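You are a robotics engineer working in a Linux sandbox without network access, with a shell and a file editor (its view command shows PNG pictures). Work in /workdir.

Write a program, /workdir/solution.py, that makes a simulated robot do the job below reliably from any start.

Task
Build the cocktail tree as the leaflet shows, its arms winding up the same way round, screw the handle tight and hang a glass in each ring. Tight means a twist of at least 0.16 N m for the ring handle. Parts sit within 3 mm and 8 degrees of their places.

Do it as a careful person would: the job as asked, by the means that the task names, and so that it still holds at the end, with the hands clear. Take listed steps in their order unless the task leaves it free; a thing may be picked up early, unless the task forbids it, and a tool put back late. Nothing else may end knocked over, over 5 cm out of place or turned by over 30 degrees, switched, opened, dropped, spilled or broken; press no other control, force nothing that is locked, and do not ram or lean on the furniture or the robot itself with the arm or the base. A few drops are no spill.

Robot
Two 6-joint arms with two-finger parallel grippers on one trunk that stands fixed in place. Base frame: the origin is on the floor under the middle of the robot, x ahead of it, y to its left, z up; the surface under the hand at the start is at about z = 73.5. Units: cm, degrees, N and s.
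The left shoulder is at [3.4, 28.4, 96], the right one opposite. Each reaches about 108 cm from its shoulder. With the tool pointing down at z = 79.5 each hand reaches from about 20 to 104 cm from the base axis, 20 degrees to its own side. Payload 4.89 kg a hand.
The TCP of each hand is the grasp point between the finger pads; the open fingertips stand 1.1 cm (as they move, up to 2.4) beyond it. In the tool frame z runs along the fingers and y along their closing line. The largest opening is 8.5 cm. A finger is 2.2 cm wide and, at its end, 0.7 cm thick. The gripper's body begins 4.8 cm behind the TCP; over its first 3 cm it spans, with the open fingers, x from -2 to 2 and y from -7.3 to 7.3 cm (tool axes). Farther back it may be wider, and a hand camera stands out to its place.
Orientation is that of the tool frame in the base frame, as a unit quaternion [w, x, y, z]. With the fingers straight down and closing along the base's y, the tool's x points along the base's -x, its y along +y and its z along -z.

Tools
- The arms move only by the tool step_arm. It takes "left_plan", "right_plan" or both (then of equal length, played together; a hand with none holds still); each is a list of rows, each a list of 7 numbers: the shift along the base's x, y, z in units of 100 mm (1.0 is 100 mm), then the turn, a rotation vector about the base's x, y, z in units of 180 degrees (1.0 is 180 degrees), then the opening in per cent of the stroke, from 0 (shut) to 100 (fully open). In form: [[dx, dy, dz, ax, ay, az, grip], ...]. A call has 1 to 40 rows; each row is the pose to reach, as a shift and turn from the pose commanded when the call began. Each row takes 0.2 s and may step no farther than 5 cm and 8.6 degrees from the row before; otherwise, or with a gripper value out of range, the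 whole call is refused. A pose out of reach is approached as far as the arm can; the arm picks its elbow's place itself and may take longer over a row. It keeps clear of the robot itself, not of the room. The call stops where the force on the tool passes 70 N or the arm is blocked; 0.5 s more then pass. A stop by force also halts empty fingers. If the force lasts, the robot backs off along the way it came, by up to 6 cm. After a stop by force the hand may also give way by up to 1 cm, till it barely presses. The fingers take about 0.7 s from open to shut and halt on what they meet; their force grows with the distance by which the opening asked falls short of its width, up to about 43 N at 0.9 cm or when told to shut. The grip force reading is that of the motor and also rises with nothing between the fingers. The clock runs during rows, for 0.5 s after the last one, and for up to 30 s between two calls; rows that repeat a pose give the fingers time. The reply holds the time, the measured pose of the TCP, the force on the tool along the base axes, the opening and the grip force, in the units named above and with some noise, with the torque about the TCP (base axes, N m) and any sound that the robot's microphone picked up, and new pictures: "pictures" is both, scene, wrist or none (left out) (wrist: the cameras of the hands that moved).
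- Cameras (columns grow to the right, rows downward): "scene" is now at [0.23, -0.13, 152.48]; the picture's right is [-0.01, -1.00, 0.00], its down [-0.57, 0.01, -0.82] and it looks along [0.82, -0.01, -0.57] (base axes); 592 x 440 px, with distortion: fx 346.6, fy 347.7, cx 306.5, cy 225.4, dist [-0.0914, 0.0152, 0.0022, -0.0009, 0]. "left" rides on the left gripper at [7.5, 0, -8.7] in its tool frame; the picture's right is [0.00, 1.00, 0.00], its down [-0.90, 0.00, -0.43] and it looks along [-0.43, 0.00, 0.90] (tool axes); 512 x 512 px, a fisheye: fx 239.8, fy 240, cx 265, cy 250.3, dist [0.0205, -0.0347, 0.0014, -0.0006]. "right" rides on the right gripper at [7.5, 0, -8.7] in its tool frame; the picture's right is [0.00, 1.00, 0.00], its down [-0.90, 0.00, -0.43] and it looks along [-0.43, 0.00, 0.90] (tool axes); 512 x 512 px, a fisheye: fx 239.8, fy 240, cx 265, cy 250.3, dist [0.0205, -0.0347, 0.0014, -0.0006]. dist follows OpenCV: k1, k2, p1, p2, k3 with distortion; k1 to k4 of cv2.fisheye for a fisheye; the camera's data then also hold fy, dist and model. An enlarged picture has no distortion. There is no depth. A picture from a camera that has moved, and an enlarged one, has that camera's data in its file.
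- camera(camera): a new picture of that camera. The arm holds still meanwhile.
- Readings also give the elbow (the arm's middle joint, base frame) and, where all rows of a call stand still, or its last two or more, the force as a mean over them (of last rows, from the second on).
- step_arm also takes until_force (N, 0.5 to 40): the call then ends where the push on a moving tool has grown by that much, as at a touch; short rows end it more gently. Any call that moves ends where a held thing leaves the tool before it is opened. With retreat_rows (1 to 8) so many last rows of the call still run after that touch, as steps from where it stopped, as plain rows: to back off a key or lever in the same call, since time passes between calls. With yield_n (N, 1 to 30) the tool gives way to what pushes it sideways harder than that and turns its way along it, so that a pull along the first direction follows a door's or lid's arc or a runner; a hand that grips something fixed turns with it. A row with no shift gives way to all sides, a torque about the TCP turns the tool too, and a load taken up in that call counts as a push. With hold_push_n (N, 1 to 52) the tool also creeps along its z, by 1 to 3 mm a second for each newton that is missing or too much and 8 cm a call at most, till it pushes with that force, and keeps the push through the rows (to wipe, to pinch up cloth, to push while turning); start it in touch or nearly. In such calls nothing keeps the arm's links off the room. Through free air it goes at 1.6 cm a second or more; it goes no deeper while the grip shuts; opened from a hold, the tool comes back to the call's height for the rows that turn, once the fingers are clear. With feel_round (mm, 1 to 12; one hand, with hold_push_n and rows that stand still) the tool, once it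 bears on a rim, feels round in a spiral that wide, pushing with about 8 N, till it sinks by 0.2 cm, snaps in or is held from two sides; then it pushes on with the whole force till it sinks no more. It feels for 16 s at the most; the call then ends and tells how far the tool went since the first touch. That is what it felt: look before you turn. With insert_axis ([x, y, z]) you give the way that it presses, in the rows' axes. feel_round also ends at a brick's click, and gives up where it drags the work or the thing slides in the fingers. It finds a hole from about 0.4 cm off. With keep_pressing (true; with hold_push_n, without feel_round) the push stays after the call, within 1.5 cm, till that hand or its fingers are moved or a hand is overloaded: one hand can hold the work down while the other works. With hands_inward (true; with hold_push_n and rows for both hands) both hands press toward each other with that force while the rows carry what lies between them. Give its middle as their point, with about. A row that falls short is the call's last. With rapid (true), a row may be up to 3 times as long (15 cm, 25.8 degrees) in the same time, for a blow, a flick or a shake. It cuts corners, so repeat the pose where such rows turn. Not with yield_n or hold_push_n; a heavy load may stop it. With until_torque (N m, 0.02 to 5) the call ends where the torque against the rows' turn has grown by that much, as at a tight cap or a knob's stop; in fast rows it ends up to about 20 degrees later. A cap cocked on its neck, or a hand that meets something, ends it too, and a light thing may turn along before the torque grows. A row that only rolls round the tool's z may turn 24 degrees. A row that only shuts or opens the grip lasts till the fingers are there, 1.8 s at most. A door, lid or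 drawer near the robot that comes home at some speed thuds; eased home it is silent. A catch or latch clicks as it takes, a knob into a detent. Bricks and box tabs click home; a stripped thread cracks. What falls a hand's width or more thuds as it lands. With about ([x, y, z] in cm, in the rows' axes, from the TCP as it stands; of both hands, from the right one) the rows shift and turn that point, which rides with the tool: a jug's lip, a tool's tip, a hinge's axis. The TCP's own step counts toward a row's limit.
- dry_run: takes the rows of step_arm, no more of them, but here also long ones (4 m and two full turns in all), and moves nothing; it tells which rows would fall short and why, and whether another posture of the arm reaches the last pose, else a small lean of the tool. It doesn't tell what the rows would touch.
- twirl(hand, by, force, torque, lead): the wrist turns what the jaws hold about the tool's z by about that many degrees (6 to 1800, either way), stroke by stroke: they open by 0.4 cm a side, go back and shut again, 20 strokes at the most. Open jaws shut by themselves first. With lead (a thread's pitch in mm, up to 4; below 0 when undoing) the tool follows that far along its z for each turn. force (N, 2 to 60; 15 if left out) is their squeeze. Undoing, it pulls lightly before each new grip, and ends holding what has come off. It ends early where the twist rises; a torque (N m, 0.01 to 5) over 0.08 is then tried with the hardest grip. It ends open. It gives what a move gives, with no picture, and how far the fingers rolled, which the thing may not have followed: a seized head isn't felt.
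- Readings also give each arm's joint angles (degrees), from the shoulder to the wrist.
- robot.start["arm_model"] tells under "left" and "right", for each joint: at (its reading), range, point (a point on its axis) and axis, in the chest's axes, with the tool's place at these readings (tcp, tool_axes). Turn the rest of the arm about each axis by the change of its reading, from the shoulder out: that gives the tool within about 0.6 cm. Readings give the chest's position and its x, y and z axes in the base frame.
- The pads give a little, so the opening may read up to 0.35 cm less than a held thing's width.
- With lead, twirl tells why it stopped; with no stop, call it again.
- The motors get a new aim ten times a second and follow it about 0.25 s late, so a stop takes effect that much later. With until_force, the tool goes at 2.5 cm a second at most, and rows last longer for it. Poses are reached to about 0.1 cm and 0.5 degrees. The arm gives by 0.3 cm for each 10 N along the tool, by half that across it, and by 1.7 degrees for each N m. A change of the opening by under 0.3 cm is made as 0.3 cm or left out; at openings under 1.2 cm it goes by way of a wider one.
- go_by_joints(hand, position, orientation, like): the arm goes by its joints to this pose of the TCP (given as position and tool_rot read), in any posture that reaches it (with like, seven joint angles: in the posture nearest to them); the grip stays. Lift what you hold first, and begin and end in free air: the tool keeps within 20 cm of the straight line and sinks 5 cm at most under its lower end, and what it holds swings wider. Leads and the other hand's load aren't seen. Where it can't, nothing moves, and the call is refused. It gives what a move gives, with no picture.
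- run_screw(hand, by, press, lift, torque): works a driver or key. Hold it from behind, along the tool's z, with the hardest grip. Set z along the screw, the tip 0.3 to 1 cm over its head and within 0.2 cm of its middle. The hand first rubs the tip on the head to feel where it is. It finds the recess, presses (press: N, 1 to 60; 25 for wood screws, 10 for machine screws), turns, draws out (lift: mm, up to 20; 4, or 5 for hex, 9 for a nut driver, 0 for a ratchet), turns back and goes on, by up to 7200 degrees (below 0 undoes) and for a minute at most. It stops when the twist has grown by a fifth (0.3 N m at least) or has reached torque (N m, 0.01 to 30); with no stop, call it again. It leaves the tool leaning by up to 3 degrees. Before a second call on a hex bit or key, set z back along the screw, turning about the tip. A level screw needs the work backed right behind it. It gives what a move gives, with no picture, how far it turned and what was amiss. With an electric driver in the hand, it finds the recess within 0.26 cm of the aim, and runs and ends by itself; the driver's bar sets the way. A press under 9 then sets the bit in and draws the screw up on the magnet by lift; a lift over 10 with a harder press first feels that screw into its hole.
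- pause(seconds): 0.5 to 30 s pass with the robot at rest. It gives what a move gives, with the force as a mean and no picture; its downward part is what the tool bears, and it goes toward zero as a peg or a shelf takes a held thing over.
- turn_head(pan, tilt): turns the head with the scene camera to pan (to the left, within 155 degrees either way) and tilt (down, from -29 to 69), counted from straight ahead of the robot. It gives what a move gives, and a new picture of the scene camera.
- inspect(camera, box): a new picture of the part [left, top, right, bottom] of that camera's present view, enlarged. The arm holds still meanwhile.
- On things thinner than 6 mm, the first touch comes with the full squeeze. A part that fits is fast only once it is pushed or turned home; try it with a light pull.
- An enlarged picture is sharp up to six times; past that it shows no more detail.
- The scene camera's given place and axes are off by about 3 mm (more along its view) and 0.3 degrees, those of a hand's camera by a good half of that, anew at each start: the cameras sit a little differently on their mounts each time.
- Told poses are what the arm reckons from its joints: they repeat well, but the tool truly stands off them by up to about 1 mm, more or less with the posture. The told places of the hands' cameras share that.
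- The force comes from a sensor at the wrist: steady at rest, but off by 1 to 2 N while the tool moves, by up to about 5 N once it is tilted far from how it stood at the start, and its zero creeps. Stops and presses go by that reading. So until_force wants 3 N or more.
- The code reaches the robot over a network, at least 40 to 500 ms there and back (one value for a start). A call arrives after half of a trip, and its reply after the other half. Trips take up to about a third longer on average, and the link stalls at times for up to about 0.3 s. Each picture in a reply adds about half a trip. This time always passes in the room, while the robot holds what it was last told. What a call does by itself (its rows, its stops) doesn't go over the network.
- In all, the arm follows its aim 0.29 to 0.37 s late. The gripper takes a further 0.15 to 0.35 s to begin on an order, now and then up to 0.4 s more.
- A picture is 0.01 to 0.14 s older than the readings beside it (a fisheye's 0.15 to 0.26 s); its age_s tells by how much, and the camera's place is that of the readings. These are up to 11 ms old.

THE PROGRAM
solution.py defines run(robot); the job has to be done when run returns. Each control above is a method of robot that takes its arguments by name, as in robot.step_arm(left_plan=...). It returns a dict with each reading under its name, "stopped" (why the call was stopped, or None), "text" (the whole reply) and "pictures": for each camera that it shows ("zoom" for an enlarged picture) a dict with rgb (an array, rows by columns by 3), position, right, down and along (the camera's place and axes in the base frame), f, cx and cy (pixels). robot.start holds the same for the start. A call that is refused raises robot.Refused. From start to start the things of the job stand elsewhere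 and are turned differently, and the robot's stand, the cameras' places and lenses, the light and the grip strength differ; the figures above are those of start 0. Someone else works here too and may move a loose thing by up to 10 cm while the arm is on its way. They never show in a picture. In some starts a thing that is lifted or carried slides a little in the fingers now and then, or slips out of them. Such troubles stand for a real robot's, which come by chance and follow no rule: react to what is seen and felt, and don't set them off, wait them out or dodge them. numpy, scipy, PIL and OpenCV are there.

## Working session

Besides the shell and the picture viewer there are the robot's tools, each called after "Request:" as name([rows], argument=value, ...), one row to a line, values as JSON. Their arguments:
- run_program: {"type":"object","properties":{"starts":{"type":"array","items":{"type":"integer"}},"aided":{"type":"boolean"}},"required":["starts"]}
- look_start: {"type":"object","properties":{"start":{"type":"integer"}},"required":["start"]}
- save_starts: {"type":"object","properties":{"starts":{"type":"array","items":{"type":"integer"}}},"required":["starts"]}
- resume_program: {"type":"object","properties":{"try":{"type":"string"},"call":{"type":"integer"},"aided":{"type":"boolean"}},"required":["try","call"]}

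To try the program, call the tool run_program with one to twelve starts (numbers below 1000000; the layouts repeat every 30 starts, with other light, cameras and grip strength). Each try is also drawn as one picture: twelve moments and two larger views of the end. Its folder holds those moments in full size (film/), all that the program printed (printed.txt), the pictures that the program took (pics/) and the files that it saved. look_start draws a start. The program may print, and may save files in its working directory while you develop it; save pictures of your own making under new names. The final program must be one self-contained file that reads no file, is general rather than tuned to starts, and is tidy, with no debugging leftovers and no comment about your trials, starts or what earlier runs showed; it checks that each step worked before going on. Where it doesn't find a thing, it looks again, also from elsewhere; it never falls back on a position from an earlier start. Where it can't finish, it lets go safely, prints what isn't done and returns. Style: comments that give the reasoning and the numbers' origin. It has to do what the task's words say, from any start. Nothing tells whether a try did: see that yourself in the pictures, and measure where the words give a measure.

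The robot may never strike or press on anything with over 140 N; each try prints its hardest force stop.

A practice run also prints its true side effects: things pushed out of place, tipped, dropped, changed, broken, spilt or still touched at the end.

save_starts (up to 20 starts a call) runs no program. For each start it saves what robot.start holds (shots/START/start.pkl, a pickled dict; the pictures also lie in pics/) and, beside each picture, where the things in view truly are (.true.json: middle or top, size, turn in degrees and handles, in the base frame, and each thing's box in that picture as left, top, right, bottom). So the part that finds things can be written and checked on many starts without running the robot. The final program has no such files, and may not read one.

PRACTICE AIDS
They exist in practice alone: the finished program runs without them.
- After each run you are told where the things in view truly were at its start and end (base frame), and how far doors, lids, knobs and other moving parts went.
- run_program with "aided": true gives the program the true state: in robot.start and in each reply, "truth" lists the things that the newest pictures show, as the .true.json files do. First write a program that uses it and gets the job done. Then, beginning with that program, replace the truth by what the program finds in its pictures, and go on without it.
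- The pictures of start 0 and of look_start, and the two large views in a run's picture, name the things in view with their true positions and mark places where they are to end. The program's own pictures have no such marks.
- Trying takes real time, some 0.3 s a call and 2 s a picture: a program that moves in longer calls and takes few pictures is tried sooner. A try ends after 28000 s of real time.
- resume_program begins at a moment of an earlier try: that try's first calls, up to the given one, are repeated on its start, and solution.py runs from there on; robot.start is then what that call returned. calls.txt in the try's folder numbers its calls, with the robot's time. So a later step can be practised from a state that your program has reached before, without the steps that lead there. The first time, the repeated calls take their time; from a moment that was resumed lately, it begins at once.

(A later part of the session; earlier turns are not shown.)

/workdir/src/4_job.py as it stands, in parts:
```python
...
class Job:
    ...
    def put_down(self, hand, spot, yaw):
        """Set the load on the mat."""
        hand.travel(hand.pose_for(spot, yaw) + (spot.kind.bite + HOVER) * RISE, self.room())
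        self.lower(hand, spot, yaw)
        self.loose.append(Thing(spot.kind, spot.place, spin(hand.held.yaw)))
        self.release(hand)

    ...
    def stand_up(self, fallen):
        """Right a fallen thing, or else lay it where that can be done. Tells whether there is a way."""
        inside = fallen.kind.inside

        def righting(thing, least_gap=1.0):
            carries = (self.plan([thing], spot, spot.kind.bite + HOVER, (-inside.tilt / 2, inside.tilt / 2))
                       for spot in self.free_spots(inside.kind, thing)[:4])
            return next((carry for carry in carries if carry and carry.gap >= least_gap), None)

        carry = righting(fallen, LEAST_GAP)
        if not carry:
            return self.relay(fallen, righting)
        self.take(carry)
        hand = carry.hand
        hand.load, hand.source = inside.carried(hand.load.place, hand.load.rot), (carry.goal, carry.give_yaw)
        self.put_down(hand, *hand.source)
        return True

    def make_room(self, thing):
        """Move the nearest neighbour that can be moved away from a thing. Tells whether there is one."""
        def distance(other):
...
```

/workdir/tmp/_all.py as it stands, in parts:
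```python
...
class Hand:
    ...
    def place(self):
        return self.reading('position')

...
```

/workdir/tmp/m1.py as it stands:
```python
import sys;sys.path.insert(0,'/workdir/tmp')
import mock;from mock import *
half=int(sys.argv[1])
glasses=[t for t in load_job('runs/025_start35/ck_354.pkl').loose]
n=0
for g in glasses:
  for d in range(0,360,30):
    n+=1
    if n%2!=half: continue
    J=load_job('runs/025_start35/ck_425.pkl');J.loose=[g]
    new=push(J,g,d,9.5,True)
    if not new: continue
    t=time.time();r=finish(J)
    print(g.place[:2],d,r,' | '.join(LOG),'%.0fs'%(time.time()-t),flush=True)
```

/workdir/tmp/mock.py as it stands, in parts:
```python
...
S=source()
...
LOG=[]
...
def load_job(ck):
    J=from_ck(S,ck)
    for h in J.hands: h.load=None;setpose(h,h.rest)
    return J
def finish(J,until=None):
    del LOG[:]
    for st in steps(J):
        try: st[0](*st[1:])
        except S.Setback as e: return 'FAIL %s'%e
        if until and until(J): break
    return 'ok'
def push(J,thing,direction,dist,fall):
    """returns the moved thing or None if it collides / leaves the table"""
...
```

```bash
cd /workdir && python3 - <<'E'
p='src/4_job.py';s=open(p).read()
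s=s.replace("""        self.put_down(hand, *hand.source)
        return True

    def make_room""","""        self.put_down(hand, *hand.source)
        self.loose[-1].kind = fallen.kind.standing
        return True

    def make_room""")
open(p,'w').write(s)
E
cat > tmp/m2.py <<'E'
import sys;sys.path.insert(0,'/workdir/tmp')
import mock;from mock import *
mock.ROUTES=False
half=int(sys.argv[1]);rng=np.random.default_rng(int(sys.argv[2])*2+half)
names=sys.argv[3].split(',')
base=None
while True:
    J=load_job('runs/025_start35/ck_046.pkl')
    c=[t for t in J.loose if t.kind.name.split()[-1] in names]
    g=c[rng.integers(len(c))];d=rng.integers(360);dist=rng.uniform(5,10)
    new=push(J,g,d,dist,g.kind in (S.GLASS,S.SLEEVE,S.HANDLE) and rng.random()<.7)
    if not new: continue
    t=time.time();r=finish(J,lambda J:not any(x.kind.standing is g.kind for x in J.loose))
    print(new.kind.name,g.place[:2],d,'%.1f'%dist,new.place[:2],r,' | '.join(l for l in LOG if '>' in l or 'UNR' in l or 'slow' in l or ' g0.' in l),'%.0fs'%(time.time()-t),flush=True)
E
export OMP_NUM_THREADS=1 OPENBLAS_NUM_THREADS=1; (timeout 200 python3 tmp/m1.py 0 > tmp/m1_0.txt 2>&1 & timeout 200 python3 tmp/m1.py 1 > tmp/m1_1.txt 2>&1; wait); cat tmp/m1_0.txt tmp/m1_1.txt | grep -c ' ok'; cat tmp/m1_0.txt tmp/m1_1.txt | grep -v ' ok'; (timeout 350 python3 tmp/m2.py 0 0 sleeve,handle > tmp/m2_0.txt 2>&1 & timeout 350 python3 tmp/m2.py 1 0 spacer,collar,arm > tmp/m2_1.txt 2>&1; wait); cat tmp/m2_0.txt tmp/m2_1.txt | cut -c1-220
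```

```text
45
fallen ring handle [69.7 44.1] 229 6.3 [66.1 39.9] ok l:hanF(66,40)>(73,42)F l0 g3.0 | l:hanF(73,42)>(73,42) l-50 g2.5 2s
long sleeve [90.6 -4.6] 308 5.2 [93.8 -8.6] ok  0s
fallen long sleeve [90.6 -4.6] 44 8.4 [94.8 -0.4] FAIL there is no long sleeve that a hand can bring to its place  1s
fallen ring handle [69.7 44.1] 247 6.9 [67.3 38.4] ok l:hanF(67,38)>(73,42)F l0 g3.0 | l:hanF(73,42)>(73,42) l-50 g2.5 2s
fallen ring handle [69.7 44.1] 259 7.6 [68.4 37.4] ok l:hanF(68,37)>(73,42)F l0 g3.0 | l:hanF(73,42)>(73,42) l-50 g2.5 2s
fallen ring handle [69.7 44.1] 128 7.9 [65.3 49.6] ok l:hanF(65,50)>(73,47) l-50 g2.5 1s
fallen ring handle [69.7 44.1] 213 6.7 [64.8 40.9] ok l:hanF(65,41)>(73,42)F l0 g2.9 | l:hanF(73,42)>(73,42) l-50 g2.5 2s
fallen long sleeve [90.6 -4.6] 320 6.1 [93.5 -6.9] FAIL there is no long sleeve that a hand can bring to its place r:spa(76,-4)>(73,-3) l0 g2.4 | r:spa(76,-11)>(73,-13) l-20 g3.0 3s
long sleeve [90.6 -4.6] 30 9.2 [98.6  0. ] ok  0s
fallen ring handle [69.7 44.1] 121 5.8 [67.1 48.2] ok l:hanF(67,48)>(73,47) l-50 g2.5 1s
fallen ring handle [69.7 44.1] 286 6.2 [71.2 39. ] ok l:hanF(71,39)>(78,42)F l0 g3.0 | l:hanF(78,42)>(78,42) l-50 g2.5 3s
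fallen ring handle [69.7 44.1] 145 6.0 [65.5 47. ] ok l:hanF(65,47)>(73,47) l-50 g2.5 1s
fallen ring handle [69.7 44.1] 208 6.5 [64.7 41.4] ok l:hanF(65,41)>(73,42)F l0 g2.9 | l:hanF(73,42)>(73,42) l-50 g2.5 2s
ring handle [69.7 44.1] 341 7.3 [76.6 41.7] ok  1s
ring handle [69.7 44.1] 335 5.6 [74.7 41.7] ok  2s
long sleeve [90.6 -4.6] 310 9.9 [ 97.  -12.2] ok r:sle(97,-12) l-52 g0.6 0s
long sleeve [90.6 -4.6] 53 9.9 [96.6  3.3] ok  0s
ring handle [69.7 44.1] 123 7.2 [65.8 50.1] ok l:han(66,50) l0 g0.9 1s
fallen long sleeve [90.6 -4.6] 319 6.1 [93.4 -6.9] FAIL there is no long sleeve that a hand can bring to its place r:spa(76,-4)>(73,-3) l0 g2.4 | r:spa(76,-11)>(73,-13) l-20 g3.0 3s
fallen long sleeve [90.6 -4.6] 148 9.1 [85.  -1.1] FAIL there is no long sleeve that a hand can bring to its place  1s
ring handle [69.7 44.1] 296 7.1 [72.8 37.7] ok  1s
ring handle [69.7 44.1] 339 5.6 [74.9 42. ] ok  1s
long sleeve [90.6 -4.6] 111 6.3 [88.3  1.4] ok  0s
fallen long sleeve [90.6 -4.6] 316 9.1 [95.4 -9.1] FAIL there is no long sleeve that a hand can bring to its place  1s
fallen ring handle [69.7 44.1] 309 6.2 [73.1 39.9] ok l:hanF(73,40)>(73,37)F l0 g3.0 | l:hanF(73,37)>(73,37) l-50 g2.5 2s
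fallen ring handle [69.7 44.1] 208 6.0 [65.2 41.6] ok l:hanF(65,42)>(73,42)F l0 g2.9 | l:hanF(73,42)>(73,42) l-50 g2.5 2s
ring handle [69.7 44.1] 188 5.4 [64.3 43.3] ok  1s
long sleeve [90.6 -4.6] 205 5.0 [86.1 -6.7] ok  0s
ring handle [69.7 44.1] 207 8.0 [62.5 40.4] ok  1s
long sleeve [90.6 -4.6] 26 7.5 [97.4 -1.3] ok  0s
fallen long sleeve [90.6 -4.6] 63 6.9 [92.6 -0.5] FAIL there is no long sleeve that a hand can bring to its place r:spa(76,-4)>(73,-3) l0 g2.4 2s
fallen ring handle [69.7 44.1] 261 5.4 [69.  39.5] ok l:hanF(69,40)>(73,47)F l0 g1.9 | l:hanF(73,47)>(73,47) l-50 g2.0 | l:han(73,47) l0 g0.9 3s
ring handle [69.7 44.1] 314 7.4 [74.8 38.8] ok  1s
ring handle [69.7 44.1] 26 5.4 [74.5 46.4] ok  1s
fallen ring handle [69.7 44.1] 228 7.5 [65.3 39.1] ok l:hanF(65,39)>(73,37)F l0 g3.0 | l:hanF(73,37)>(73,37) l-50 g2.5 2s
ring handle [69.7 44.1] 290 7.4 [72.2 37.1] ok  2s
fallen ring handle [69.7 44.1] 235 9.6 [64.7 36.9] ok l:hanF(65,37)>(73,37)F l0 g3.0 | l:hanF(73,37)>(73,37) l-50 g2.5 2s
fallen ring handle [69.7 44.1] 300 6.9 [72.7 38.8] ok l:hanF(73,39)>(78,42)F l0 g3.0 | l:hanF(78,42)>(78,42) l-50 g2.5 3s
ring handle [69.7 44.1] 255 8.9 [67.4 35.4] ok  1s
ring handle [69.7 44.1] 328 7.4 [75.9 40.1] ok  2s
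fallen ring handle [69.7 44.1] 205 5.5 [65.5 42.1] ok l:hanF(66,42)>(73,42)F l0 g2.9 | l:hanF(73,42)>(73,42) l-50 g2.5 2s
long sleeve [90.6 -4.6] 336 8.4 [98.3 -8. ] ok  0s
fallen ring handle [69.7 44.1] 271 7.2 [69.8 37.7] ok l:hanF(70,38)>(73,42)F l0 g3.0 | l:hanF(73,42)>(73,42) l-50 g2.5 2s
fallen ring handle [69.7 44.1] 242 6.8 [66.9 38.8] ok l:hanF(67,39)>(73,42)F l0 g3.0 | l:hanF(73,42)>(73,42) l-50 g2.5 2s
ring handle [69.7 44.1] 200 5.1 [64.9 42.3] ok  1s
fallen long sleeve [90.6 -4.6] 26 6.2 [94.  -2.9] FAIL there is no long sleeve that a hand can bring to its place r:spa(76,-4)>(73,-3) l0 g2.4 2s
ring handle [69.7 44.1] 141 10.0 [61.9 50.3] ok l:han(62,50) l0 g0.9 1s
fallen long sleeve [90.6 -4.6] 54 7.9 [93.8 -0.1] FAIL there is no long sleeve that a hand can bring to its place r:spa(76,-4)>(73,-3) l0 g2.4 2s
ring handle [69.7 44.1] 49 6.6 [74. 49.] ok l:han(74,49) l0 g0.9 1s
fallen long sleeve [90.6 -4.6] 324 6.7 [94.1 -7. ] FAIL there is no long sleeve that a hand can bring to its place  1s
fallen ring handle [69.7 44.1] 92 5.4 [69.5 48.6] ok l:hanF(69,49)>(73,47) l-50 g2.5 1s
long sleeve [90.6 -4.6] 208 6.0 [85.4 -7.4] ok  0s
fallen long sleeve [90.6 -4.6] 69 9.7 [93.2  2.2] FAIL there is no long sleeve that a hand can bring to its place l:arm(91,23)>(92,27) l0 g3.0 1s
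fallen long sleeve [90.6 -4.6] 306 9.1 [94.6 -9.9] FAIL there is no long sleeve that a hand can bring to its place  1s
fallen ring handle [69.7 44.1] 269 5.4 [69.6 39.5] ok l:hanF(70,39)>(73,47)F l0 g1.9 | l:hanF(73,47)>(73,47) l-50 g2.0 | l:han(73,47) l0 g0.9 3s
ring handle [69.7 44.1] 142 6.0 [64.9 47.8] ok l:han(65,48) l0 g0.9 1s
long sleeve [90.6 -4.6] 62 7.9 [94.3  2.4] ok  0s
fallen ring handle [69.7 44.1] 257 9.9 [67.7 35.2] ok l:hanF(68,35)>(73,32)F l0 g3.0 | r:hanF(73,32)>(73,32) l-50 g2.5 2s
fallen long sleeve [90.6 -4.6] 319 8.2 [95.  -8.3] FAIL there is no long sleeve that a hand can bring to its place  1s
fallen long sleeve [90.6 -4.6] 61 7.9 [93.2  0.2] FAIL there is no long sleeve that a hand can bring to its place r:spa(76,-4)>(73,-3) l0 g2.4 2s
ring handle [69.7 44.1] 249 7.9 [66.8 36.7] ok  1s
fallen long sleeve [90.6 -4.6] 82 8.5 [91.4  1.4] FAIL there is no long sleeve that a hand can bring to its place r:spa(76,-4)>(73,-3) l0 g2.4 | l:arm(91,23)>(92,27) l0 g2.7 2s
fallen long sleeve [90.6 -4.6] 70 9.9 [93.1  2.4] FAIL there is no long sleeve that a hand can bring to its place l:arm(91,23)>(92,27) l0 g3.0 1s
fallen ring handle [69.7 44.1] 171 6.3 [64.3 44.9] ok l:hanF(64,45)>(73,47) l-50 g2.5 | l:han(73,47) l0 g0.9 2s
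ring handle [69.7 44.1] 71 8.2 [72.3 51.8] ok l:han(72,52) l0 g0.9 1s
long sleeve [90.6 -4.6] 24 8.9 [98.7 -1. ] ok  0s
fallen ring handle [69.7 44.1] 143 6.5 [65.2 47.4] ok l:hanF(65,47)>(73,47) l-50 g2.5 2s
fallen ring handle [69.7 44.1] 129 7.9 [65.2 49.5] ok l:hanF(65,49)>(73,47) l-50 g2.5 1s
fallen ring handle [69.7 44.1] 127 8.2 [65.2 49.9] ok l:hanF(65,50)>(73,47) l-50 g2.5 1s
ring handle [69.7 44.1] 137 7.8 [64.  49.4] ok l:han(64,49) l0 g0.9 1s
fallen ring handle [69.7 44.1] 66 6.5 [71.9 49.2] ok l:hanF(72,49)>(73,47) l-50 g2.5 2s
fallen long sleeve [90.6 -4.6] 51 5.1 [92.2 -2.5] FAIL there is no long sleeve that a hand can bring to its place r:spa(76,-4)>(73,-3) l0 g2.4 | r:spa(76,-11)>(73,-13) l-20 g3.0 3s
ring handle [69.7 44.1] 258 7.4 [68.1 36.8] ok  1s
fallen ring handle [69.7 44.1] 54 6.0 [72.7 48.2] ok l:hanF(73,48)>(73,47) l-50 g2.5 1s
fallen long sleeve [90.6 -4.6] 312 6.6 [93.4 -7.6] FAIL there is no long sleeve that a hand can bring to its place r:spa(76,-11)>(73,-13) l-20 g2.3 | r:spa(76,-4)>(73,-3) l0 g3.0 3s
fallen ring handle [69.7 44.1] 242 7.8 [66.4 37.9] ok l:hanF(66,38)>(73,42)F l0 g3.0 | l:hanF(73,42)>(73,42) l-50 g2.5 2s
fallen ring handle [69.7 44.1] 43 5.4 [73.  47.2] ok l:hanF(73,47)>(73,47) l-50 g2.5 1s
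fallen long sleeve [90.6 -4.6] 333 7.1 [94.8 -6.6] FAIL there is no long sleeve that a hand can bring to its place  1s
long sleeve [90.6 -4.6] 30 7.9 [97.5 -0.6] ok  0s
long sleeve [90.6 -4.6] 30 6.6 [96.3 -1.3] ok  0s
fallen long sleeve [90.6 -4.6] 41 8.3 [95.  -0.7] FAIL there is no long sleeve that a hand can bring to its place  1s
fallen long sleeve [90.6 -4.6] 65 7.1 [92.5 -0.3] FAIL there is no long sleeve that a hand can bring to its place r:spa(76,-4)>(73,-3) l0 g2.4 2s
fallen ring handle [69.7 44.1] 42 7.1 [74.3 48.3] ok l:hanF(74,48)>(73,47) l-50 g2.5 1s
fallen ring handle [69.7 44.1] 135 8.5 [64.2 49.5] ok l:hanF(64,49)>(73,47) l-50 g2.5 1s
fallen ring handle [69.7 44.1] 51 8.7 [74.6 50.2] ok l:hanF(75,50)>(73,47) l-50 g2.5 1s
fallen ring handle [69.7 44.1] 154 5.7 [65.3 46.1] ok l:hanF(65,46)>(73,47) l-50 g2.5 1s
ring handle [69.7 44.1] 66 6.2 [72.2 49.7] ok l:han(72,50) l0 g0.9 1s
fallen ring handle [69.7 44.1] 113 6.9 [67.3 49.6] ok l:hanF(67,50)>(73,47) l-50 g2.5 1s
fallen long sleeve [90.6 -4.6] 306 9.4 [ 94.8 -10.2] FAIL there is no long sleeve that a hand can bring to its place  1s
fallen long sleeve [90.6 -4.6] 3 6.5 [94.6 -4.3] FAIL there is no long sleeve that a hand can bring to its place  1s
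long sleeve [90.6 -4.6] 349 5.4 [95.9 -5.6] ok  0s
fallen long sleeve [90.6 -4.6] 137 6.2 [87.8 -2. ] FAIL there is no long sleeve that a hand can bring to its place  1s
fallen ring handle [69.7 44.1] 342 5.2 [73.8 42.8] ok l:hanF(74,43)>(73,47)F l0 g1.9 | l:hanF(73,47)>(73,47) l-50 g2.0 | l:han(73,47) l0 g0.9 2s
ring handle [69.7 44.1] 53 5.4 [73.  48.4] ok l:han(73,48) l0 g0.9 1s
fallen long sleeve [90.6 -4.6] 309 9.5 [ 95.1 -10. ] FAIL there is no long sleeve that a hand can bring to its place  1s
fallen ring handle [69.7 44.1] 55 6.1 [72.7 48.4] ok l:hanF(73,48)>(73,47) l-50 g2.5 1s
fallen long sleeve [90.6 -4.6] 306 8.3 [94.1 -9.2] FAIL there is no long sleeve that a hand can bring to its place r:spa(76,-11)>(73,-13) l-20 g2.3 2s
fallen ring handle [69.7 44.1] 258 7.0 [68.4 38.1] ok l:hanF(68,38)>(73,42)F l0 g3.0 | l:hanF(73,42)>(73,42) l-50 g2.5 2s
fallen long sleeve [90.6 -4.6] 71 9.6 [92.9  2.3] FAIL there is no long sleeve that a hand can bring to its place l:arm(91,23)>(92,27) l0 g3.0 | r:spa(76,-4)>(73,-3) l0 g2.4 2s
ring handle [69.7 44.1] 202 8.0 [62.3 41.1] ok  1s
long sleeve [90.6 -4.6] 344 8.6 [98.9 -6.9] ok  0s
fallen long sleeve [90.6 -4.6] 44 8.1 [94.6 -0.6] FAIL there is no long sleeve that a hand can bring to its place  1s
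ring handle [69.7 44.1] 138 5.9 [65.3 48. ] ok l:han(65,48) l0 g0.9 1s
fallen ring handle [69.7 44.1] 307 5.7 [72.6 40.2] ok l:hanF(73,40)>(73,47)F l0 g1.9 | l:hanF(73,47)>(73,47) l-50 g2.5 | l:han(73,47) l0 g0.6 3s
ring handle [69.7 44.1] 263 7.8 [68.7 36.3] ok  1s
ring handle [69.7 44.1] 304 5.7 [72.9 39.3] ok  1s
ring handle [69.7 44.1] 169 6.6 [63.2 45.3] ok  1s
ring handle [69.7 44.1] 214 6.8 [64.1 40.3] ok  1s
long sleeve [90.6 -4.6] 127 5.1 [87.6 -0.5] ok  0s
fallen ring handle [69.7 44.1] 86 6.4 [70.  49.5] ok l:hanF(70,50)>(73,47) l-50 g2.5 1s
fallen long sleeve [90.6 -4.6] 338 6.8 [94.6 -6.1] FAIL there is no long sleeve that a hand can bring to its place  1s
long sleeve [90.6 -4.6] 30 8.3 [97.8 -0.4] ok  0s
fallen ring handle [69.7 44.1] 223 6.0 [66.  40.6] ok l:hanF(66,41)>(73,42)F l0 g3.0 | l:hanF(73,42)>(73,42) l-50 g2.5 2s
long sleeve [90.6 -4.6] 65 7.3 [93.7  2.1] ok  0s
fallen long sleeve [90.6 -4.6] 317 7.9 [94.6 -8.2] FAIL there is no long sleeve that a hand can bring to its place  1s
fallen ring handle [69.7 44.1] 76 5.7 [70.8 48.7] ok l:hanF(71,49)>(73,47) l-50 g2.5 1s
long sleeve [90.6 -4.6] 327 7.0 [96.5 -8.4] ok  0s
fallen long sleeve [90.6 -4.6] 322 6.1 [93.5 -6.8] FAIL there is no long sleeve that a hand can bring to its place r:spa(76,-4)>(73,-3) l0 g2.4 | r:spa(76,-11)>(73,-13) l-20 g3.0 3s
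fallen long sleeve [90.6 -4.6] 64 8.9 [93.4  1.2] FAIL there is no long sleeve that a hand can bring to its place l:arm(91,23)>(92,27) l0 g3.0 | r:spa(76,-4)>(73,-3) l0 g2.4 2s
fallen ring handle [69.7 44.1] 303 5.0 [72.  40.6] ok l:hanF(72,41)>(73,47)F l0 g1.9 | l:hanF(73,47)>(73,47) l-50 g2.5 | l:han(73,47) l0 g0.6 3s
fallen ring handle [69.7 44.1] 226 6.3 [66.  40.2] ok l:hanF(66,40)>(73,42)F l0 g3.0 | l:hanF(73,42)>(73,42) l-50 g2.5 2s
long sleeve [90.6 -4.6] 135 8.6 [84.6  1.5] ok  0s
fallen ring handle [69.7 44.1] 245 9.2 [66.2 36.5] ok l:hanF(66,36)>(73,32)F l0 g3.0 | r:hanF(73,32)>(73,32) l-50 g2.5 2s
fallen ring handle [69.7 44.1] 132 9.2 [64.1 50.2] ok l:hanF(64,50)>(73,47) l-50 g2.5 1s
ring handle [69.7 44.1] 171 7.9 [61.9 45.3] ok  1s
long sleeve [90.6 -4.6] 338 7.8 [97.8 -7.5] ok  0s
fallen ring handle [69.7 44.1] 204 6.8 [64.3 41.6] ok l:hanF(64,42)>(73,42)F l0 g2.9 | l:hanF(73,42)>(73,42) l-50 g2.5 2s
fallen ring handle [69.7 44.1] 215 5.1 [66.2 41.6] ok l:hanF(66,42)>(73,37)F l0 g3.0 | l:hanF(73,37)>(73,37) l-50 g2.5 2s
ring handle [69.7 44.1] 302 6.9 [73.4 38.2] ok  2s
fallen ring handle [69.7 44.1] 58 6.5 [72.6 48.8] ok l:hanF(73,49)>(73,47) l-50 g2.5 1s
ring handle [69.7 44.1] 28 5.5 [74.6 46.7] ok  2s
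fallen ring handle [69.7 44.1] 128 7.8 [65.4 49.5] ok l:hanF(65,50)>(73,47) l-50 g2.5 1s
ring handle [69.7 44.1] 225 5.4 [65.9 40.3] ok  1s
fallen ring handle [69.7 44.1] 203 5.6 [65.3 42.2] ok l:hanF(65,42)>(73,42)F l0 g2.9 | l:hanF(73,42)>(73,42) l-50 g2.5 2s
ring handle [69.7 44.1] 200 8.9 [61.4 41. ] ok  1s
ring handle [69.7 44.1] 123 8.3 [65.2 51. ] ok l:han(65,51) l0 g0.9 1s
fallen ring handle [69.7 44.1] 231 6.7 [66.  39.5] ok l:hanF(66,39)>(73,42)F l0 g3.0 | l:hanF(73,42)>(73,42) l-50 g2.5 2s
long sleeve [90.6 -4.6] 136 5.1 [87. -1.] ok  0s
fallen ring handle [69.7 44.1] 306 6.5 [73.  39.6] ok l:hanF(73,40)>(73,47)F l0 g1.9 | l:hanF(73,47)>(73,47) l-50 g2.5 | l:han(73,47) l0 g0.6 4s
fallen long sleeve [90.6 -4.6] 17 6.3 [94.3 -3.4] FAIL there is no long sleeve that a hand can bring to its place  1s
fallen ring handle [69.7 44.1] 261 7.8 [68.6 37.2] ok l:hanF(69,37)>(73,42)F l0 g3.0 | l:hanF(73,42)>(73,42) l-50 g2.5 2s
fallen ring handle [69.7 44.1] 303 7.1 [73.1 38.9] ok l:hanF(73,39)>(78,42)F l0 g3.0 | l:hanF(78,42)>(78,42) l-50 g2.5 3s
fallen ring handle [69.7 44.1] 48 5.6 [72.8 47.6] ok l:hanF(73,48)>(73,47) l-50 g2.5 1s
fallen ring handle [69.7 44.1] 92 6.5 [69.4 49.7] ok l:hanF(69,50)>(73,47) l-50 g2.5 1s
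fallen long sleeve [90.6 -4.6] 67 5.5 [91.7 -1.8] FAIL there is no long sleeve that a hand can bring to its place r:spa(76,-4)>(73,-3) l0 g2.4 | r:spa(76,-11)>(73,-13) l-20 g3.0 3s
fallen ring handle [69.7 44.1] 246 8.0 [66.8 37.6] ok l:hanF(67,38)>(73,32)F l0 g3.0 | r:hanF(73,32)>(73,32) l-50 g2.5 3s
ring handle [69.7 44.1] 297 7.2 [72.9 37.7] ok  1s
long sleeve [90.6 -4.6] 313 6.8 [95.2 -9.5] ok  0s
fallen long sleeve [90.6 -4.6] 308 7.3 [93.6 -8.3] FAIL there is no long sleeve that a hand can bring to its place r:spa(76,-11)>(73,-13) l-20 g2.3 | r:spa(76,-4)>(73,-3) l0 g3.0 3s
fallen long sleeve [90.6 -4.6] 306 9.1 [94.6 -9.9] FAIL there is no long sleeve that a hand can bring to its place  1s
ring handle [69.7 44.1] 311 7.6 [74.7 38.3] ok  1s
ring handle [69.7 44.1] 96 6.1 [69.  50.1] ok l:han(69,50) l0 g0.9 1s
fallen long sleeve [90.6 -4.6] 309 7.3 [93.7 -8.3] FAIL there is no long sleeve that a hand can bring to its place r:spa(76,-11)>(73,-13) l-20 g2.3 | r:spa(76,-4)>(73,-3) l0 g3.0 3s
long sleeve [90.6 -4.6] 341 6.6 [96.8 -6.7] ok  0s
long sleeve [90.6 -4.6] 46 6.3 [95. -0.] ok  0s
fallen ring handle [69.7 44.1] 204 5.5 [65.5 42.1] ok l:hanF(65,42)>(73,42)F l0 g2.9 | l:hanF(73,42)>(73,42) l-50 g2.5 2s
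fallen ring handle [69.7 44.1] 216 5.7 [65.8 41.2] ok l:hanF(66,41)>(73,42)F l0 g3.0 | l:hanF(73,42)>(73,42) l-50 g2.5 2s
< truncated lines 159-292 >
...82.9 -4.1] 103 5.5 [81.7  1.3] ok l:spa(82,1) l-52 g0.6 1s
short spacer [ 75.8 -10.7] 266 8.3 [ 75.2 -18.9] ok r:spa(75,-19) l-52 g0.9 1s
ring arm [78.8 38.1] 56 6.9 [82.7 43.8] ok  1s
ring arm [78.8 38.1] 113 5.1 [76.8 42.8] ok  1s
short spacer [75.8 -4.1] 47 6.9 [80.5  0.9] ok  1s
short spacer [75.8 -4.1] 42 5.6 [79.9 -0.4] ok  1s
short spacer [75.8 -4.1] 167 5.5 [70.5 -2.9] ok  1s
short spacer [ 82.9 -10.7] 227 8.1 [ 77.4 -16.6] ok  1s
short spacer [ 75.8 -10.7] 58 5.1 [78.5 -6.4] ok  1s
short spacer [75.8 -4.1] 99 7.8 [74.6  3.5] ok  1s
top collar [ 90.5 -11.1] 223 6.3 [ 85.9 -15.4] ok r:col(86,-15) l-34 g0.5 1s
ring arm [72.8 22.8] 131 5.3 [69.3 26.8] ok  1s
ring arm [91.  22.9] 24 5.4 [96.  25.1] ok  1s
ring arm [91.  22.9] 289 6.3 [93.1 16.9] FAIL there is no ring arm that a hand can bring to its place  1s
ring arm [91.  22.9] 268 5.6 [90.8 17.3] FAIL there is no ring arm that a hand can bring to its place  1s
short spacer [75.8 -4.1] 100 9.6 [74.1  5.3] ok  1s
ring arm [72.8 22.8] 185 6.5 [66.3 22.3] ok  1s
short spacer [82.9 -4.1] 135 8.1 [77.2  1.7] ok  1s
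ring arm [72.8 22.8] 158 8.2 [65.2 25.9] ok  1s
short spacer [75.8 -4.1] 137 8.4 [69.7  1.6] ok  1s
short spacer [75.8 -4.1] 73 6.8 [77.8  2.3] ok  1s
short spacer [75.8 -4.1] 195 7.1 [68.9 -6. ] ok  1s
short spacer [75.8 -4.1] 128 9.7 [69.8  3.5] ok  1s
short spacer [ 82.9 -10.7] 292 9.9 [ 86.6 -19.8] ok r:gla(91,-18)>(73,-3) l15 g3.0 | l:gla(82,-19)>(87,27) l30 g2.6 2s
short spacer [82.9 -4.1] 138 8.1 [76.9  1.3] ok  1s
short spacer [75.8 -4.1] 90 5.5 [75.8  1.4] ok  1s
short spacer [75.8 -4.1] 146 6.5 [70.4 -0.5] ok  1s
ring arm [88.  38.2] 340 9.8 [97.2 34.8] ok  1s
short spacer [ 75.8 -10.7] 232 6.4 [ 71.9 -15.7] ok  1s
ring arm [78.8 38.1] 256 6.1 [77.4 32.2] ok  1s
short spacer [75.8 -4.1] 115 7.7 [72.5  2.9] ok  1s
ring arm [78.8 38.1] 144 6.8 [73.4 42.1] ok l:arm(73,42) l-20 g0.8 1s
top collar [ 90.5 -11.1] 350 5.9 [ 96.3 -12.1] ok r:gla(91,-18)>(78,-8) l0 g3.0 2s
short spacer [ 82.9 -10.7] 220 5.2 [ 78.9 -14. ] ok  1s
top collar [ 90.5 -11.1] 33 6.0 [95.6 -7.8] ok  1s
ring arm [72.8 22.8] 110 7.6 [70.2 29.9] ok  1s
short spacer [82.9 -4.1] 313 6.0 [87.  -8.5] ok  1s
short spacer [ 82.9 -10.7] 308 6.1 [ 86.7 -15.5] ok r:gla(91,-18)>(73,-3) l15 g3.0 1s
short spacer [75.8 -4.1] 103 9.8 [73.6  5.4] ok  1s
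ring arm [81.9 22.9] 325 5.5 [86.4 19.7] ok  1s
ring arm [91.  22.9] 321 7.1 [96.6 18.4] ok  1s
ring arm [72.8 22.8] 95 5.1 [72.3 27.9] ok  1s
short spacer [ 75.8 -10.7] 280 9.6 [ 77.5 -20.2] ok l:gla(82,-19)>(87,27) l30 g2.6 2s
short spacer [82.9 -4.1] 314 5.7 [86.9 -8.2] ok r:spa(83,-11) l-52 g0.9 1s
short spacer [ 75.8 -10.7] 151 5.1 [71.3 -8.2] ok  1s
ring arm [91.  22.9] 30 6.6 [96.7 26.2] ok  1s
short spacer [75.8 -4.1] 91 8.7 [75.7  4.6] ok  1s
short spacer [ 82.9 -10.7] 129 5.4 [79.5 -6.4] ok  1s
short spacer [ 75.8 -10.7] 249 7.7 [ 73.1 -17.9] ok  1s
ring arm [78.8 38.1] 49 7.1 [83.5 43.5] ok  1s
ring arm [72.8 22.8] 148 8.4 [65.6 27.3] ok  1s
short spacer [ 75.8 -10.7] 259 7.9 [ 74.3 -18.4] ok  1s
short spacer [75.8 -4.1] 81 5.5 [76.7  1.3] ok  1s
ring arm [72.8 22.8] 108 8.2 [70.2 30.6] ok  1s
ring arm [91.  22.9] 63 5.4 [93.5 27.7] ok  1s
ring arm [88.  38.2] 32 9.2 [95.8 43. ] ok  1s
ring arm [91.  22.9] 334 6.2 [96.6 20.2] ok  1s
short spacer [ 75.8 -10.7] 261 7.4 [ 74.7 -18. ] ok  1s
ring arm [72.8 22.8] 322 6.4 [77.8 18.9] ok l:arm(91,23) l-52 g0.8 | l:arm(82,23) l-20 g0.7 2s
ring arm [91.  22.9] 355 7.0 [98.  22.3] ok  1s
short spacer [ 75.8 -10.7] 178 5.9 [ 69.9 -10.5] ok  1s
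ring arm [78.8 38.1] 126 6.9 [74.8 43.7] ok  1s
short spacer [75.8 -4.1] 81 5.8 [76.7  1.6] ok  1s
ring arm [78.8 38.1] 125 5.4 [75.7 42.5] ok  1s
top collar [ 90.5 -11.1] 233 6.8 [ 86.4 -16.6] ok r:gla(91,-18)>(73,-3) l15 g3.0 | r:col(86,-17) l-20 g0.9 2s
ring arm [72.8 22.8] 202 9.5 [63.9 19.3] ok  1s
ring arm [88.  38.2] 1 6.1 [94.1 38.3] ok  1s
ring arm [72.8 22.8] 190 7.2 [65.7 21.6] ok  1s
short spacer [82.9 -4.1] 35 7.6 [89.1  0.3] ok  1s
ring arm [72.8 22.8] 171 6.5 [66.4 23.8] ok  1s
ring arm [72.8 22.8] 208 6.9 [66.7 19.6] ok  1s
ring arm [88.  38.2] 352 6.8 [94.8 37.2] ok  1s
ring arm [72.8 22.8] 90 5.6 [72.8 28.4] ok  1s
ring arm [72.8 22.8] 157 9.0 [64.5 26.4] ok  1s
short spacer [ 75.8 -10.7] 256 6.0 [ 74.4 -16.5] ok  1s
short spacer [ 75.8 -10.7] 227 9.1 [ 69.6 -17.4] ok  1s
ring arm [88.  38.2] 344 6.8 [94.6 36.3] ok  1s
ring arm [91.  22.9] 47 7.4 [96.1 28.3] ok  1s
short spacer [ 75.8 -10.7] 128 7.7 [71.1 -4.6] ok  1s
short spacer [ 75.8 -10.7] 160 8.7 [67.7 -7.7] ok  1s
short spacer [75.8 -4.1] 123 10.0 [70.4  4.2] ok  1s
short spacer [75.8 -4.1] 113 8.6 [72.4  3.8] ok  1s
short spacer [75.8 -4.1] 120 6.6 [72.5  1.6] ok  1s
short spacer [ 75.8 -10.7] 285 6.6 [ 77.5 -17.1] ok  1s
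short spacer [ 75.8 -10.7] 165 8.4 [67.7 -8.5] ok  1s
short spacer [82.9 -4.1] 28 5.7 [87.9 -1.4] ok  1s
short spacer [ 75.8 -10.7] 160 5.5 [70.6 -8.8] ok  1s
short spacer [75.8 -4.1] 195 8.1 [68.  -6.2] ok  1s
ring arm [91.  22.9] 51 8.0 [96.1 29.1] ok  1s
ring arm [72.8 22.8] 97 8.3 [71.8 31.1] ok  1s
ring arm [72.8 22.8] 295 6.2 [75.4 17.2] ok  1s
ring arm [91.  22.9] 288 7.0 [93.2 16.2] FAIL there is no ring arm that a hand can bring to its place  1s
ring arm [72.8 22.8] 162 9.6 [63.6 25.8] ok  1s
top collar [ 90.5 -11.1] 25 5.8 [95.8 -8.7] ok  1s
short spacer [75.8 -4.1] 95 9.5 [75.   5.3] ok  1s
short spacer [ 82.9 -10.7] 325 5.1 [ 87.1 -13.6] ok l:gla(91,-18)>(92,27) l45 g1.5 | r:spa(87,-14) l-20 g0.6 1s
top collar [ 90.5 -11.1] 3 6.6 [ 97.1 -10.8] ok r:col(97,-11) l-34 g0.7 1s
short spacer [75.8 -4.1] 139 9.3 [68.8  2. ] ok  1s
short spacer [ 82.9 -10.7] 289 7.3 [ 85.3 -17.6] ok r:gla(82,-19)>(73,-3) l0 g3.0 1s
top collar [ 90.5 -11.1] 3 7.4 [ 97.9 -10.7] ok r:col(98,-11) l-34 g0.6 1s
short spacer [ 75.8 -10.7] 212 9.4 [ 67.8 -15.7] ok  1s
top collar [ 90.5 -11.1] 349 5.0 [ 95.5 -12.1] ok r:gla(91,-18)>(73,-13) l0 g3.0 1s
ring arm [72.8 22.8] 156 6.4 [66.9 25.4] ok  1s
top collar [ 90.5 -11.1] 38 8.7 [97.4 -5.8] ok  1s
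short spacer [82.9 -4.1] 122 5.2 [80.2  0.3] ok  1s
short spacer [ 75.8 -10.7] 218 6.1 [ 71.  -14.4] ok  1s
short spacer [ 75.8 -10.7] 272 9.6 [ 76.2 -20.3] ok l:gla(72,-23)>(87,27) l15 g3.0 2s
short spacer [75.8 -4.1] 65 6.4 [78.5  1.7] ok  1s
top collar [ 90.5 -11.1] 15 5.5 [95.9 -9.7] ok  1s
ring arm [72.8 22.8] 102 8.7 [71.  31.3] ok  1s
ring arm [72.8 22.8] 95 6.0 [72.3 28.8] ok  1s
short spacer [75.8 -4.1] 132 5.1 [72.4 -0.3] ok  1s
short spacer [75.8 -4.1] 107 7.3 [73.7  2.9] ok  1s
short spacer [ 75.8 -10.7] 195 8.3 [ 67.8 -12.8] ok  1s
short spacer [75.8 -4.1] 41 5.6 [80.1 -0.4] ok  1s
short spacer [75.8 -4.1] 201 8.4 [68.  -7.1] ok  1s
top collar [ 90.5 -11.1] 354 7.6 [ 98.1 -11.9] ok r:gla(91,-18)>(78,-8) l0 g3.0 2s
short spacer [82.9 -4.1] 42 6.1 [87.4 -0. ] ok  1s
short spacer [ 75.8 -10.7] 139 9.4 [68.7 -4.5] ok  1s
short spacer [75.8 -4.1] 120 7.3 [72.1  2.2] ok  1s
ring arm [72.8 22.8] 221 7.6 [67.1 17.9] ok  1s
short spacer [75.8 -4.1] 133 5.7 [71.9  0. ] ok  1s
short spacer [ 75.8 -10.7] 226 6.7 [ 71.1 -15.5] ok  1s
ring arm [91.  22.9] 291 5.7 [93.1 17.6] ok  1s
short spacer [75.8 -4.1] 163 8.0 [68.1 -1.8] ok  1s
ring arm [91.  22.9] 35 6.4 [96.3 26.6] ok  1s
short spacer [82.9 -4.1] 131 7.6 [77.9  1.6] ok  1s
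short spacer [75.8 -4.1] 189 7.8 [68.1 -5.3] ok  1s
short spacer [75.8 -4.1] 77 6.6 [77.3  2.3] ok  1s
ring arm [91.  22.9] 270 6.8 [91.  16.1] FAIL there is no ring arm that a hand can bring to its place  1s
short spacer [ 82.9 -10.7] 217 6.3 [ 77.9 -14.4] ok  1s
ring arm [72.8 22.8] 170 7.9 [65.  24.2] ok  1s
short spacer [ 75.8 -10.7] 130 6.1 [71.9 -6. ] ok  1s
ring arm [88.  38.2] 337 5.1 [92.7 36.2] ok  1s
short spacer [ 75.8 -10.7] 166 7.3 [68.7 -8.9] ok  1s
ring arm [72.8 22.8] 257 7.5 [71.1 15.6] ok  1s
ring arm [78.8 38.1] 99 5.3 [78.  43.3] ok  1s
short spacer [ 82.9 -10.7] 124 6.2 [79.4 -5.5] ok  1s
ring arm [81.9 22.9] 320 5.4 [86.  19.4] ok  1s
ring arm [72.8 22.8] 201 6.6 [66.6 20.5] ok  1s
top collar [ 90.5 -11.1] 329 6.8 [ 96.3 -14.6] ok r:gla(91,-18)>(78,-8) l0 g3.0 2s
short spacer [75.8 -4.1] 186 5.9 [69.9 -4.7] ok  1s
ring arm [91.  22.9] 71 7.8 [93.6 30.3] ok  1s
short spacer [ 75.8 -10.7] 219 6.3 [ 70.9 -14.7] ok  1s
short spacer [ 75.8 -10.7] 43 5.2 [79.6 -7.2] ok  1s
ring arm [91.  22.9] 16 6.2 [97.  24.6] ok  1s
ring arm [91.  22.9] 307 9.4 [96.7 15.4] ok  1s
ring arm [72.8 22.8] 270 5.7 [72.8 17.2] ok  1s
ring arm [91.  22.9] 38 5.8 [95.6 26.5] ok  1s
short spacer [ 75.8 -10.7] 250 9.1 [ 72.7 -19.3] ok  1s
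short spacer [ 75.8 -10.7] 155 8.8 [67.8 -7. ] ok  1s
short spacer [75.8 -4.1] 100 9.9 [74.1  5.6] ok  1s
ring arm [91.  22.9] 72 6.3 [93.  28.9] ok  1s
short spacer [ 75.8 -10.7] 237 7.0 [ 72.  -16.6] ok  1s
ring arm [91.  22.9] 283 8.0 [92.8 15.1] FAIL there is no ring arm that a hand can bring to its place  1s
ring arm [91.  22.9] 272 7.9 [91.3 15. ] FAIL there is no ring arm that a hand can bring to its place  1s
short spacer [ 75.8 -10.7] 194 7.1 [ 68.9 -12.4] ok  1s
ring arm [91.  22.9] 73 5.7 [92.7 28.3] ok  1s
short spacer [75.8 -4.1] 222 5.1 [72.  -7.5] ok  1s
ring arm [88.  38.2] 341 8.2 [95.8 35.5] ok  1s
short spacer [ 75.8 -10.7] 174 7.2 [68.6 -9.9] ok  1s
ring arm [88.  38.2] 53 5.3 [91.2 42.4] ok  1s
short spacer [ 75.8 -10.7] 245 9.6 [ 71.8 -19.4] ok  1s
top collar [ 90.5 -11.1] 14 7.6 [97.9 -9.3] ok  1s
short spacer [ 75.8 -10.7] 327 8.1 [ 82.6 -15.1] ok  1s
short spacer [ 75.8 -10.7] 207 8.3 [ 68.5 -14.5] ok  1s
ring arm [72.8 22.8] 147 8.7 [65.5 27.6] ok  1s
short spacer [75.8 -4.1] 218 9.9 [ 68.  -10.2] ok  1s
ring arm [72.8 22.8] 156 5.9 [67.4 25.2] ok  1s
ring arm [88.  38.2] 13 8.8 [96.6 40.2] ok  1s
top collar [ 90.5 -11.1] 339 6.2 [ 96.3 -13.3] ok r:gla(91,-18)>(78,-8) l0 g3.0 1s
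ring arm [78.8 38.1] 72 5.5 [80.5 43.3] ok  1s
top collar [ 90.5 -11.1] 49 9.7 [96.9 -3.8] ok  1s
short spacer [75.8 -4.1] 71 7.4 [78.2  2.8] ok  1s
short spacer [75.8 -4.1] 179 7.9 [67.9 -4. ] ok  1s
ring arm [91.  22.9] 340 5.8 [96.4 20.9] ok  1s
short spacer [75.8 -4.1] 230 9.1 [ 69.9 -11.1] ok  1s
short spacer [ 75.8 -10.7] 307 5.4 [ 79.1 -15. ] ok  1s
short spacer [75.8 -4.1] 54 5.1 [78.8  0. ] ok  1s
short spacer [ 75.8 -10.7] 312 5.5 [ 79.5 -14.8] ok  1s
ring arm [72.8 22.8] 169 5.4 [67.4 23.9] ok  1s
short spacer [82.9 -4.1] 126 8.7 [77.8  3. ] ok  1s
ring arm [78.8 38.1] 58 5.5 [81.8 42.8] ok  1s
ring arm [78.8 38.1] 127 6.8 [74.8 43.5] ok  1s
ring arm [72.8 22.8] 214 10.0 [64.5 17.3] ok  1s
short spacer [75.8 -4.1] 109 5.2 [74.1  0.8] ok  1s
ring arm [88.  38.2] 339 8.8 [96.2 35. ] ok  1s
short spacer [ 75.8 -10.7] 274 7.3 [ 76.3 -18. ] ok  1s
ring arm [88.  38.2] 344 9.5 [97.1 35.6] ok  1s
short spacer [ 75.8 -10.7] 54 5.5 [79.1 -6.2] ok  1s
short spacer [75.8 -4.1] 128 6.1 [72.1  0.7] ok  1s
ring arm [88.  38.2] 24 8.7 [95.9 41.7] ok  1s
short spacer [ 75.8 -10.7] 128 7.5 [71.2 -4.8] ok  1s
short spacer [ 75.8 -10.7] 178 8.3 [ 67.5 -10.4] ok  1s
short spacer [ 75.8 -10.7] 247 9.3 [ 72.2 -19.3] ok  1s
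short spacer [ 82.9 -10.7] 229 8.1 [ 77.6 -16.8] ok  1s
short spacer [75.8 -4.1] 186 5.8 [70.  -4.7] ok  1s
short spacer [ 75.8 -10.7] 264 5.0 [ 75.3 -15.7] ok  1s
ring arm [72.8 22.8] 124 5.6 [69.6 27.5] ok  1s
ring arm [78.8 38.1] 85 5.3 [79.3 43.4] ok  1s
ring arm [88.  38.2] 139 6.2 [83.3 42.3] ok  1s
ring arm [72.8 22.8] 234 7.8 [68.2 16.5] ok  1s
short spacer [75.8 -4.1] 207 9.1 [67.7 -8.3] ok  1s
ring arm [72.8 22.8] 145 7.6 [66.6 27.2] ok  1s
short spacer [ 75.8 -10.7] 37 5.3 [80.1 -7.5] ok  1s
ring arm [88.  38.2] 112 5.4 [86.  43.2] ok  1s
ring arm [72.8 22.8] 141 7.9 [66.6 27.8] ok  1s
short spacer [75.8 -4.1] 199 7.8 [68.4 -6.7] ok  1s
short spacer [75.8 -4.1] 169 8.7 [67.3 -2.5] ok  1s
short spacer [75.8 -4.1] 128 6.8 [71.6  1.2] ok  1s
short spacer [75.8 -4.1] 174 9.8 [66.1 -3.1] ok  1s
short spacer [82.9 -4.1] 51 7.7 [87.8  1.9] FAIL there is no short spacer that a hand can bring to its place r:col(91,-11)>(73,-13) l-20 g2.4 2s
ring arm [88.  38.2] 349 5.5 [93.4 37.1] ok  1s
top collar [ 90.5 -11.1] 341 7.5 [ 97.6 -13.6] ok r:gla(91,-18)>(78,-8) l0 g3.0 1s
ring arm [78.8 38.1] 163 6.2 [72.9 39.9] ok  1s
ring arm [88.  38.2] 52 6.1 [91.8 43. ] ok  1s
short spacer [75.8 -4.1] 307 5.4 [79.  -8.4] ok  1s
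top collar [ 90.5 -11.1] 52 9.0 [96.1 -4. ] ok  1s
ring arm [72.8 22.8] 90 6.3 [72.8 29.1] ok  1s
short spacer [75.8 -4.1] 232 6.7 [71.7 -9.4] ok  1s
short spacer [82.9 -4.1] 316 5.8 [87.1 -8.1] ok  1s
top collar [ 90.5 -11.1] 47 9.3 [96.9 -4.3] ok  1s
ring arm [72.8 22.8] 284 6.0 [74.2 17.1] ok  1s
top collar [ 90.5 -11.1] 37 9.8 [98.4 -5.2] ok  1s
ring arm [78.8 38.1] 88 5.7 [79.  43.8] ok  1s
short spacer [82.9 -4.1] 42 7.8 [88.7  1.1] ok  1s
ring arm [72.8 22.8] 185 8.1 [64.7 22.1] ok  1s
short spacer [ 75.8 -10.7] 45 5.0 [79.4 -7.1] ok  1s
ring arm [88.  38.2] 19 7.9 [95.5 40.7] ok  1s
top collar [ 90.5 -11.1] 356 8.1 [ 98.6 -11.7] ok r:gla(91,-18)>(78,-8) l0 g3.0 1s
ring arm [72.8 22.8] 155 9.0 [64.6 26.7] ok  1s
top collar [ 90.5 -11.1] 30 6.8 [96.4 -7.7] ok  1s
short spacer [ 75.8 -10.7] 159 8.0 [68.4 -7.8] ok  1s
ring arm [91.  22.9] 326 6.5 [96.4 19.3] ok  1s
ring arm [72.8 22.8] 124 8.4 [68.1 29.8] ok  1s
ring arm [78.8 38.1] 154 6.2 [73.3 40.8] ok  1s
short spacer [75.8 -4.1] 135 6.4 [71.3  0.4] ok  1s
short spacer [75.8 -4.1] 211 9.7 [67.5 -9.1] ok  1s
top collar [ 90.5 -11.1] 41 7.8 [96.4 -6. ] ok  1s
short spacer [ 75.8 -10.7] 260 8.4 [ 74.4 -19. ] ok  1s
short spacer [75.8 -4.1] 111 8.7 [72.7  4. ] ok  1s
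short spacer [ 75.8 -10.7] 188 7.7 [ 68.2 -11.8] ok  1s
short spacer [75.8 -4.1] 51 6.9 [80.2  1.2] ok  1s
ring arm [72.8 22.8] 238 8.4 [68.3 15.7] ok  1s
ring arm [72.8 22.8] 125 9.9 [67.1 30.9] ok  1s
short spacer [82.9 -4.1] 121 5.9 [79.9  1. ] ok  1s
ring arm [72.8 22.8] 240 5.8 [69.8 17.8] ok  1s
ring arm [88.  38.2] 43 5.1 [91.8 41.7] ok  1s
ring arm [91.  22.9] 54 5.2 [94.1 27.1] ok  1s
ring arm [72.8 22.8] 156 6.1 [67.2 25.3] ok  1s
top collar [ 90.5 -11.1] 318 5.4 [ 94.6 -14.8] ok r:gla(91,-18)>(73,-13) l0 g3.0 1s
short spacer [75.8 -4.1] 92 6.5 [75.6  2.4] ok  1s
top collar [ 90.5 -11.1] 19 6.0 [96.2 -9.2] ok  1s
top collar [ 90.5 -11.1] 338 5.8 [ 95.9 -13.3] ok r:gla(91,-18)>(78,-8) l0 g3.0 1s
top collar [ 90.5 -11.1] 319 6.6 [ 95.5 -15.4] ok r:gla(91,-18)>(78,-8) l0 g3.0 1s
ring arm [72.8 22.8] 227 9.7 [66.2 15.8] ok  1s
short spacer [75.8 -4.1] 104 5.8 [74.4  1.5] ok  1s
short spacer [82.9 -4.1] 141 8.4 [76.4  1.2] ok  1s
short spacer [75.8 -4.1] 219 6.0 [71.1 -7.9] ok  1s
ring arm [88.  38.2] 352 8.1 [96. 37.] ok  1s
ring arm [91.  22.9] 343 5.4 [96.2 21.3] ok  1s
short spacer [75.8 -4.1] 215 8.2 [69.1 -8.8] ok  1s
top collar [ 90.5 -11.1] 208 6.7 [ 84.6 -14.2] ok  1s
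ring arm [72.8 22.8] 134 7.3 [67.7 28.1] ok  1s
short spacer [75.8 -4.1] 29 5.1 [80.2 -1.7] ok  1s
short spacer [75.8 -4.1] 213 6.0 [70.7 -7.4] ok  1s
ring arm [72.8 22.8] 84 9.9 [73.8 32.7] ok  1s
short spacer [ 75.8 -10.7] 329 5.8 [ 80.8 -13.7] ok  1s
```

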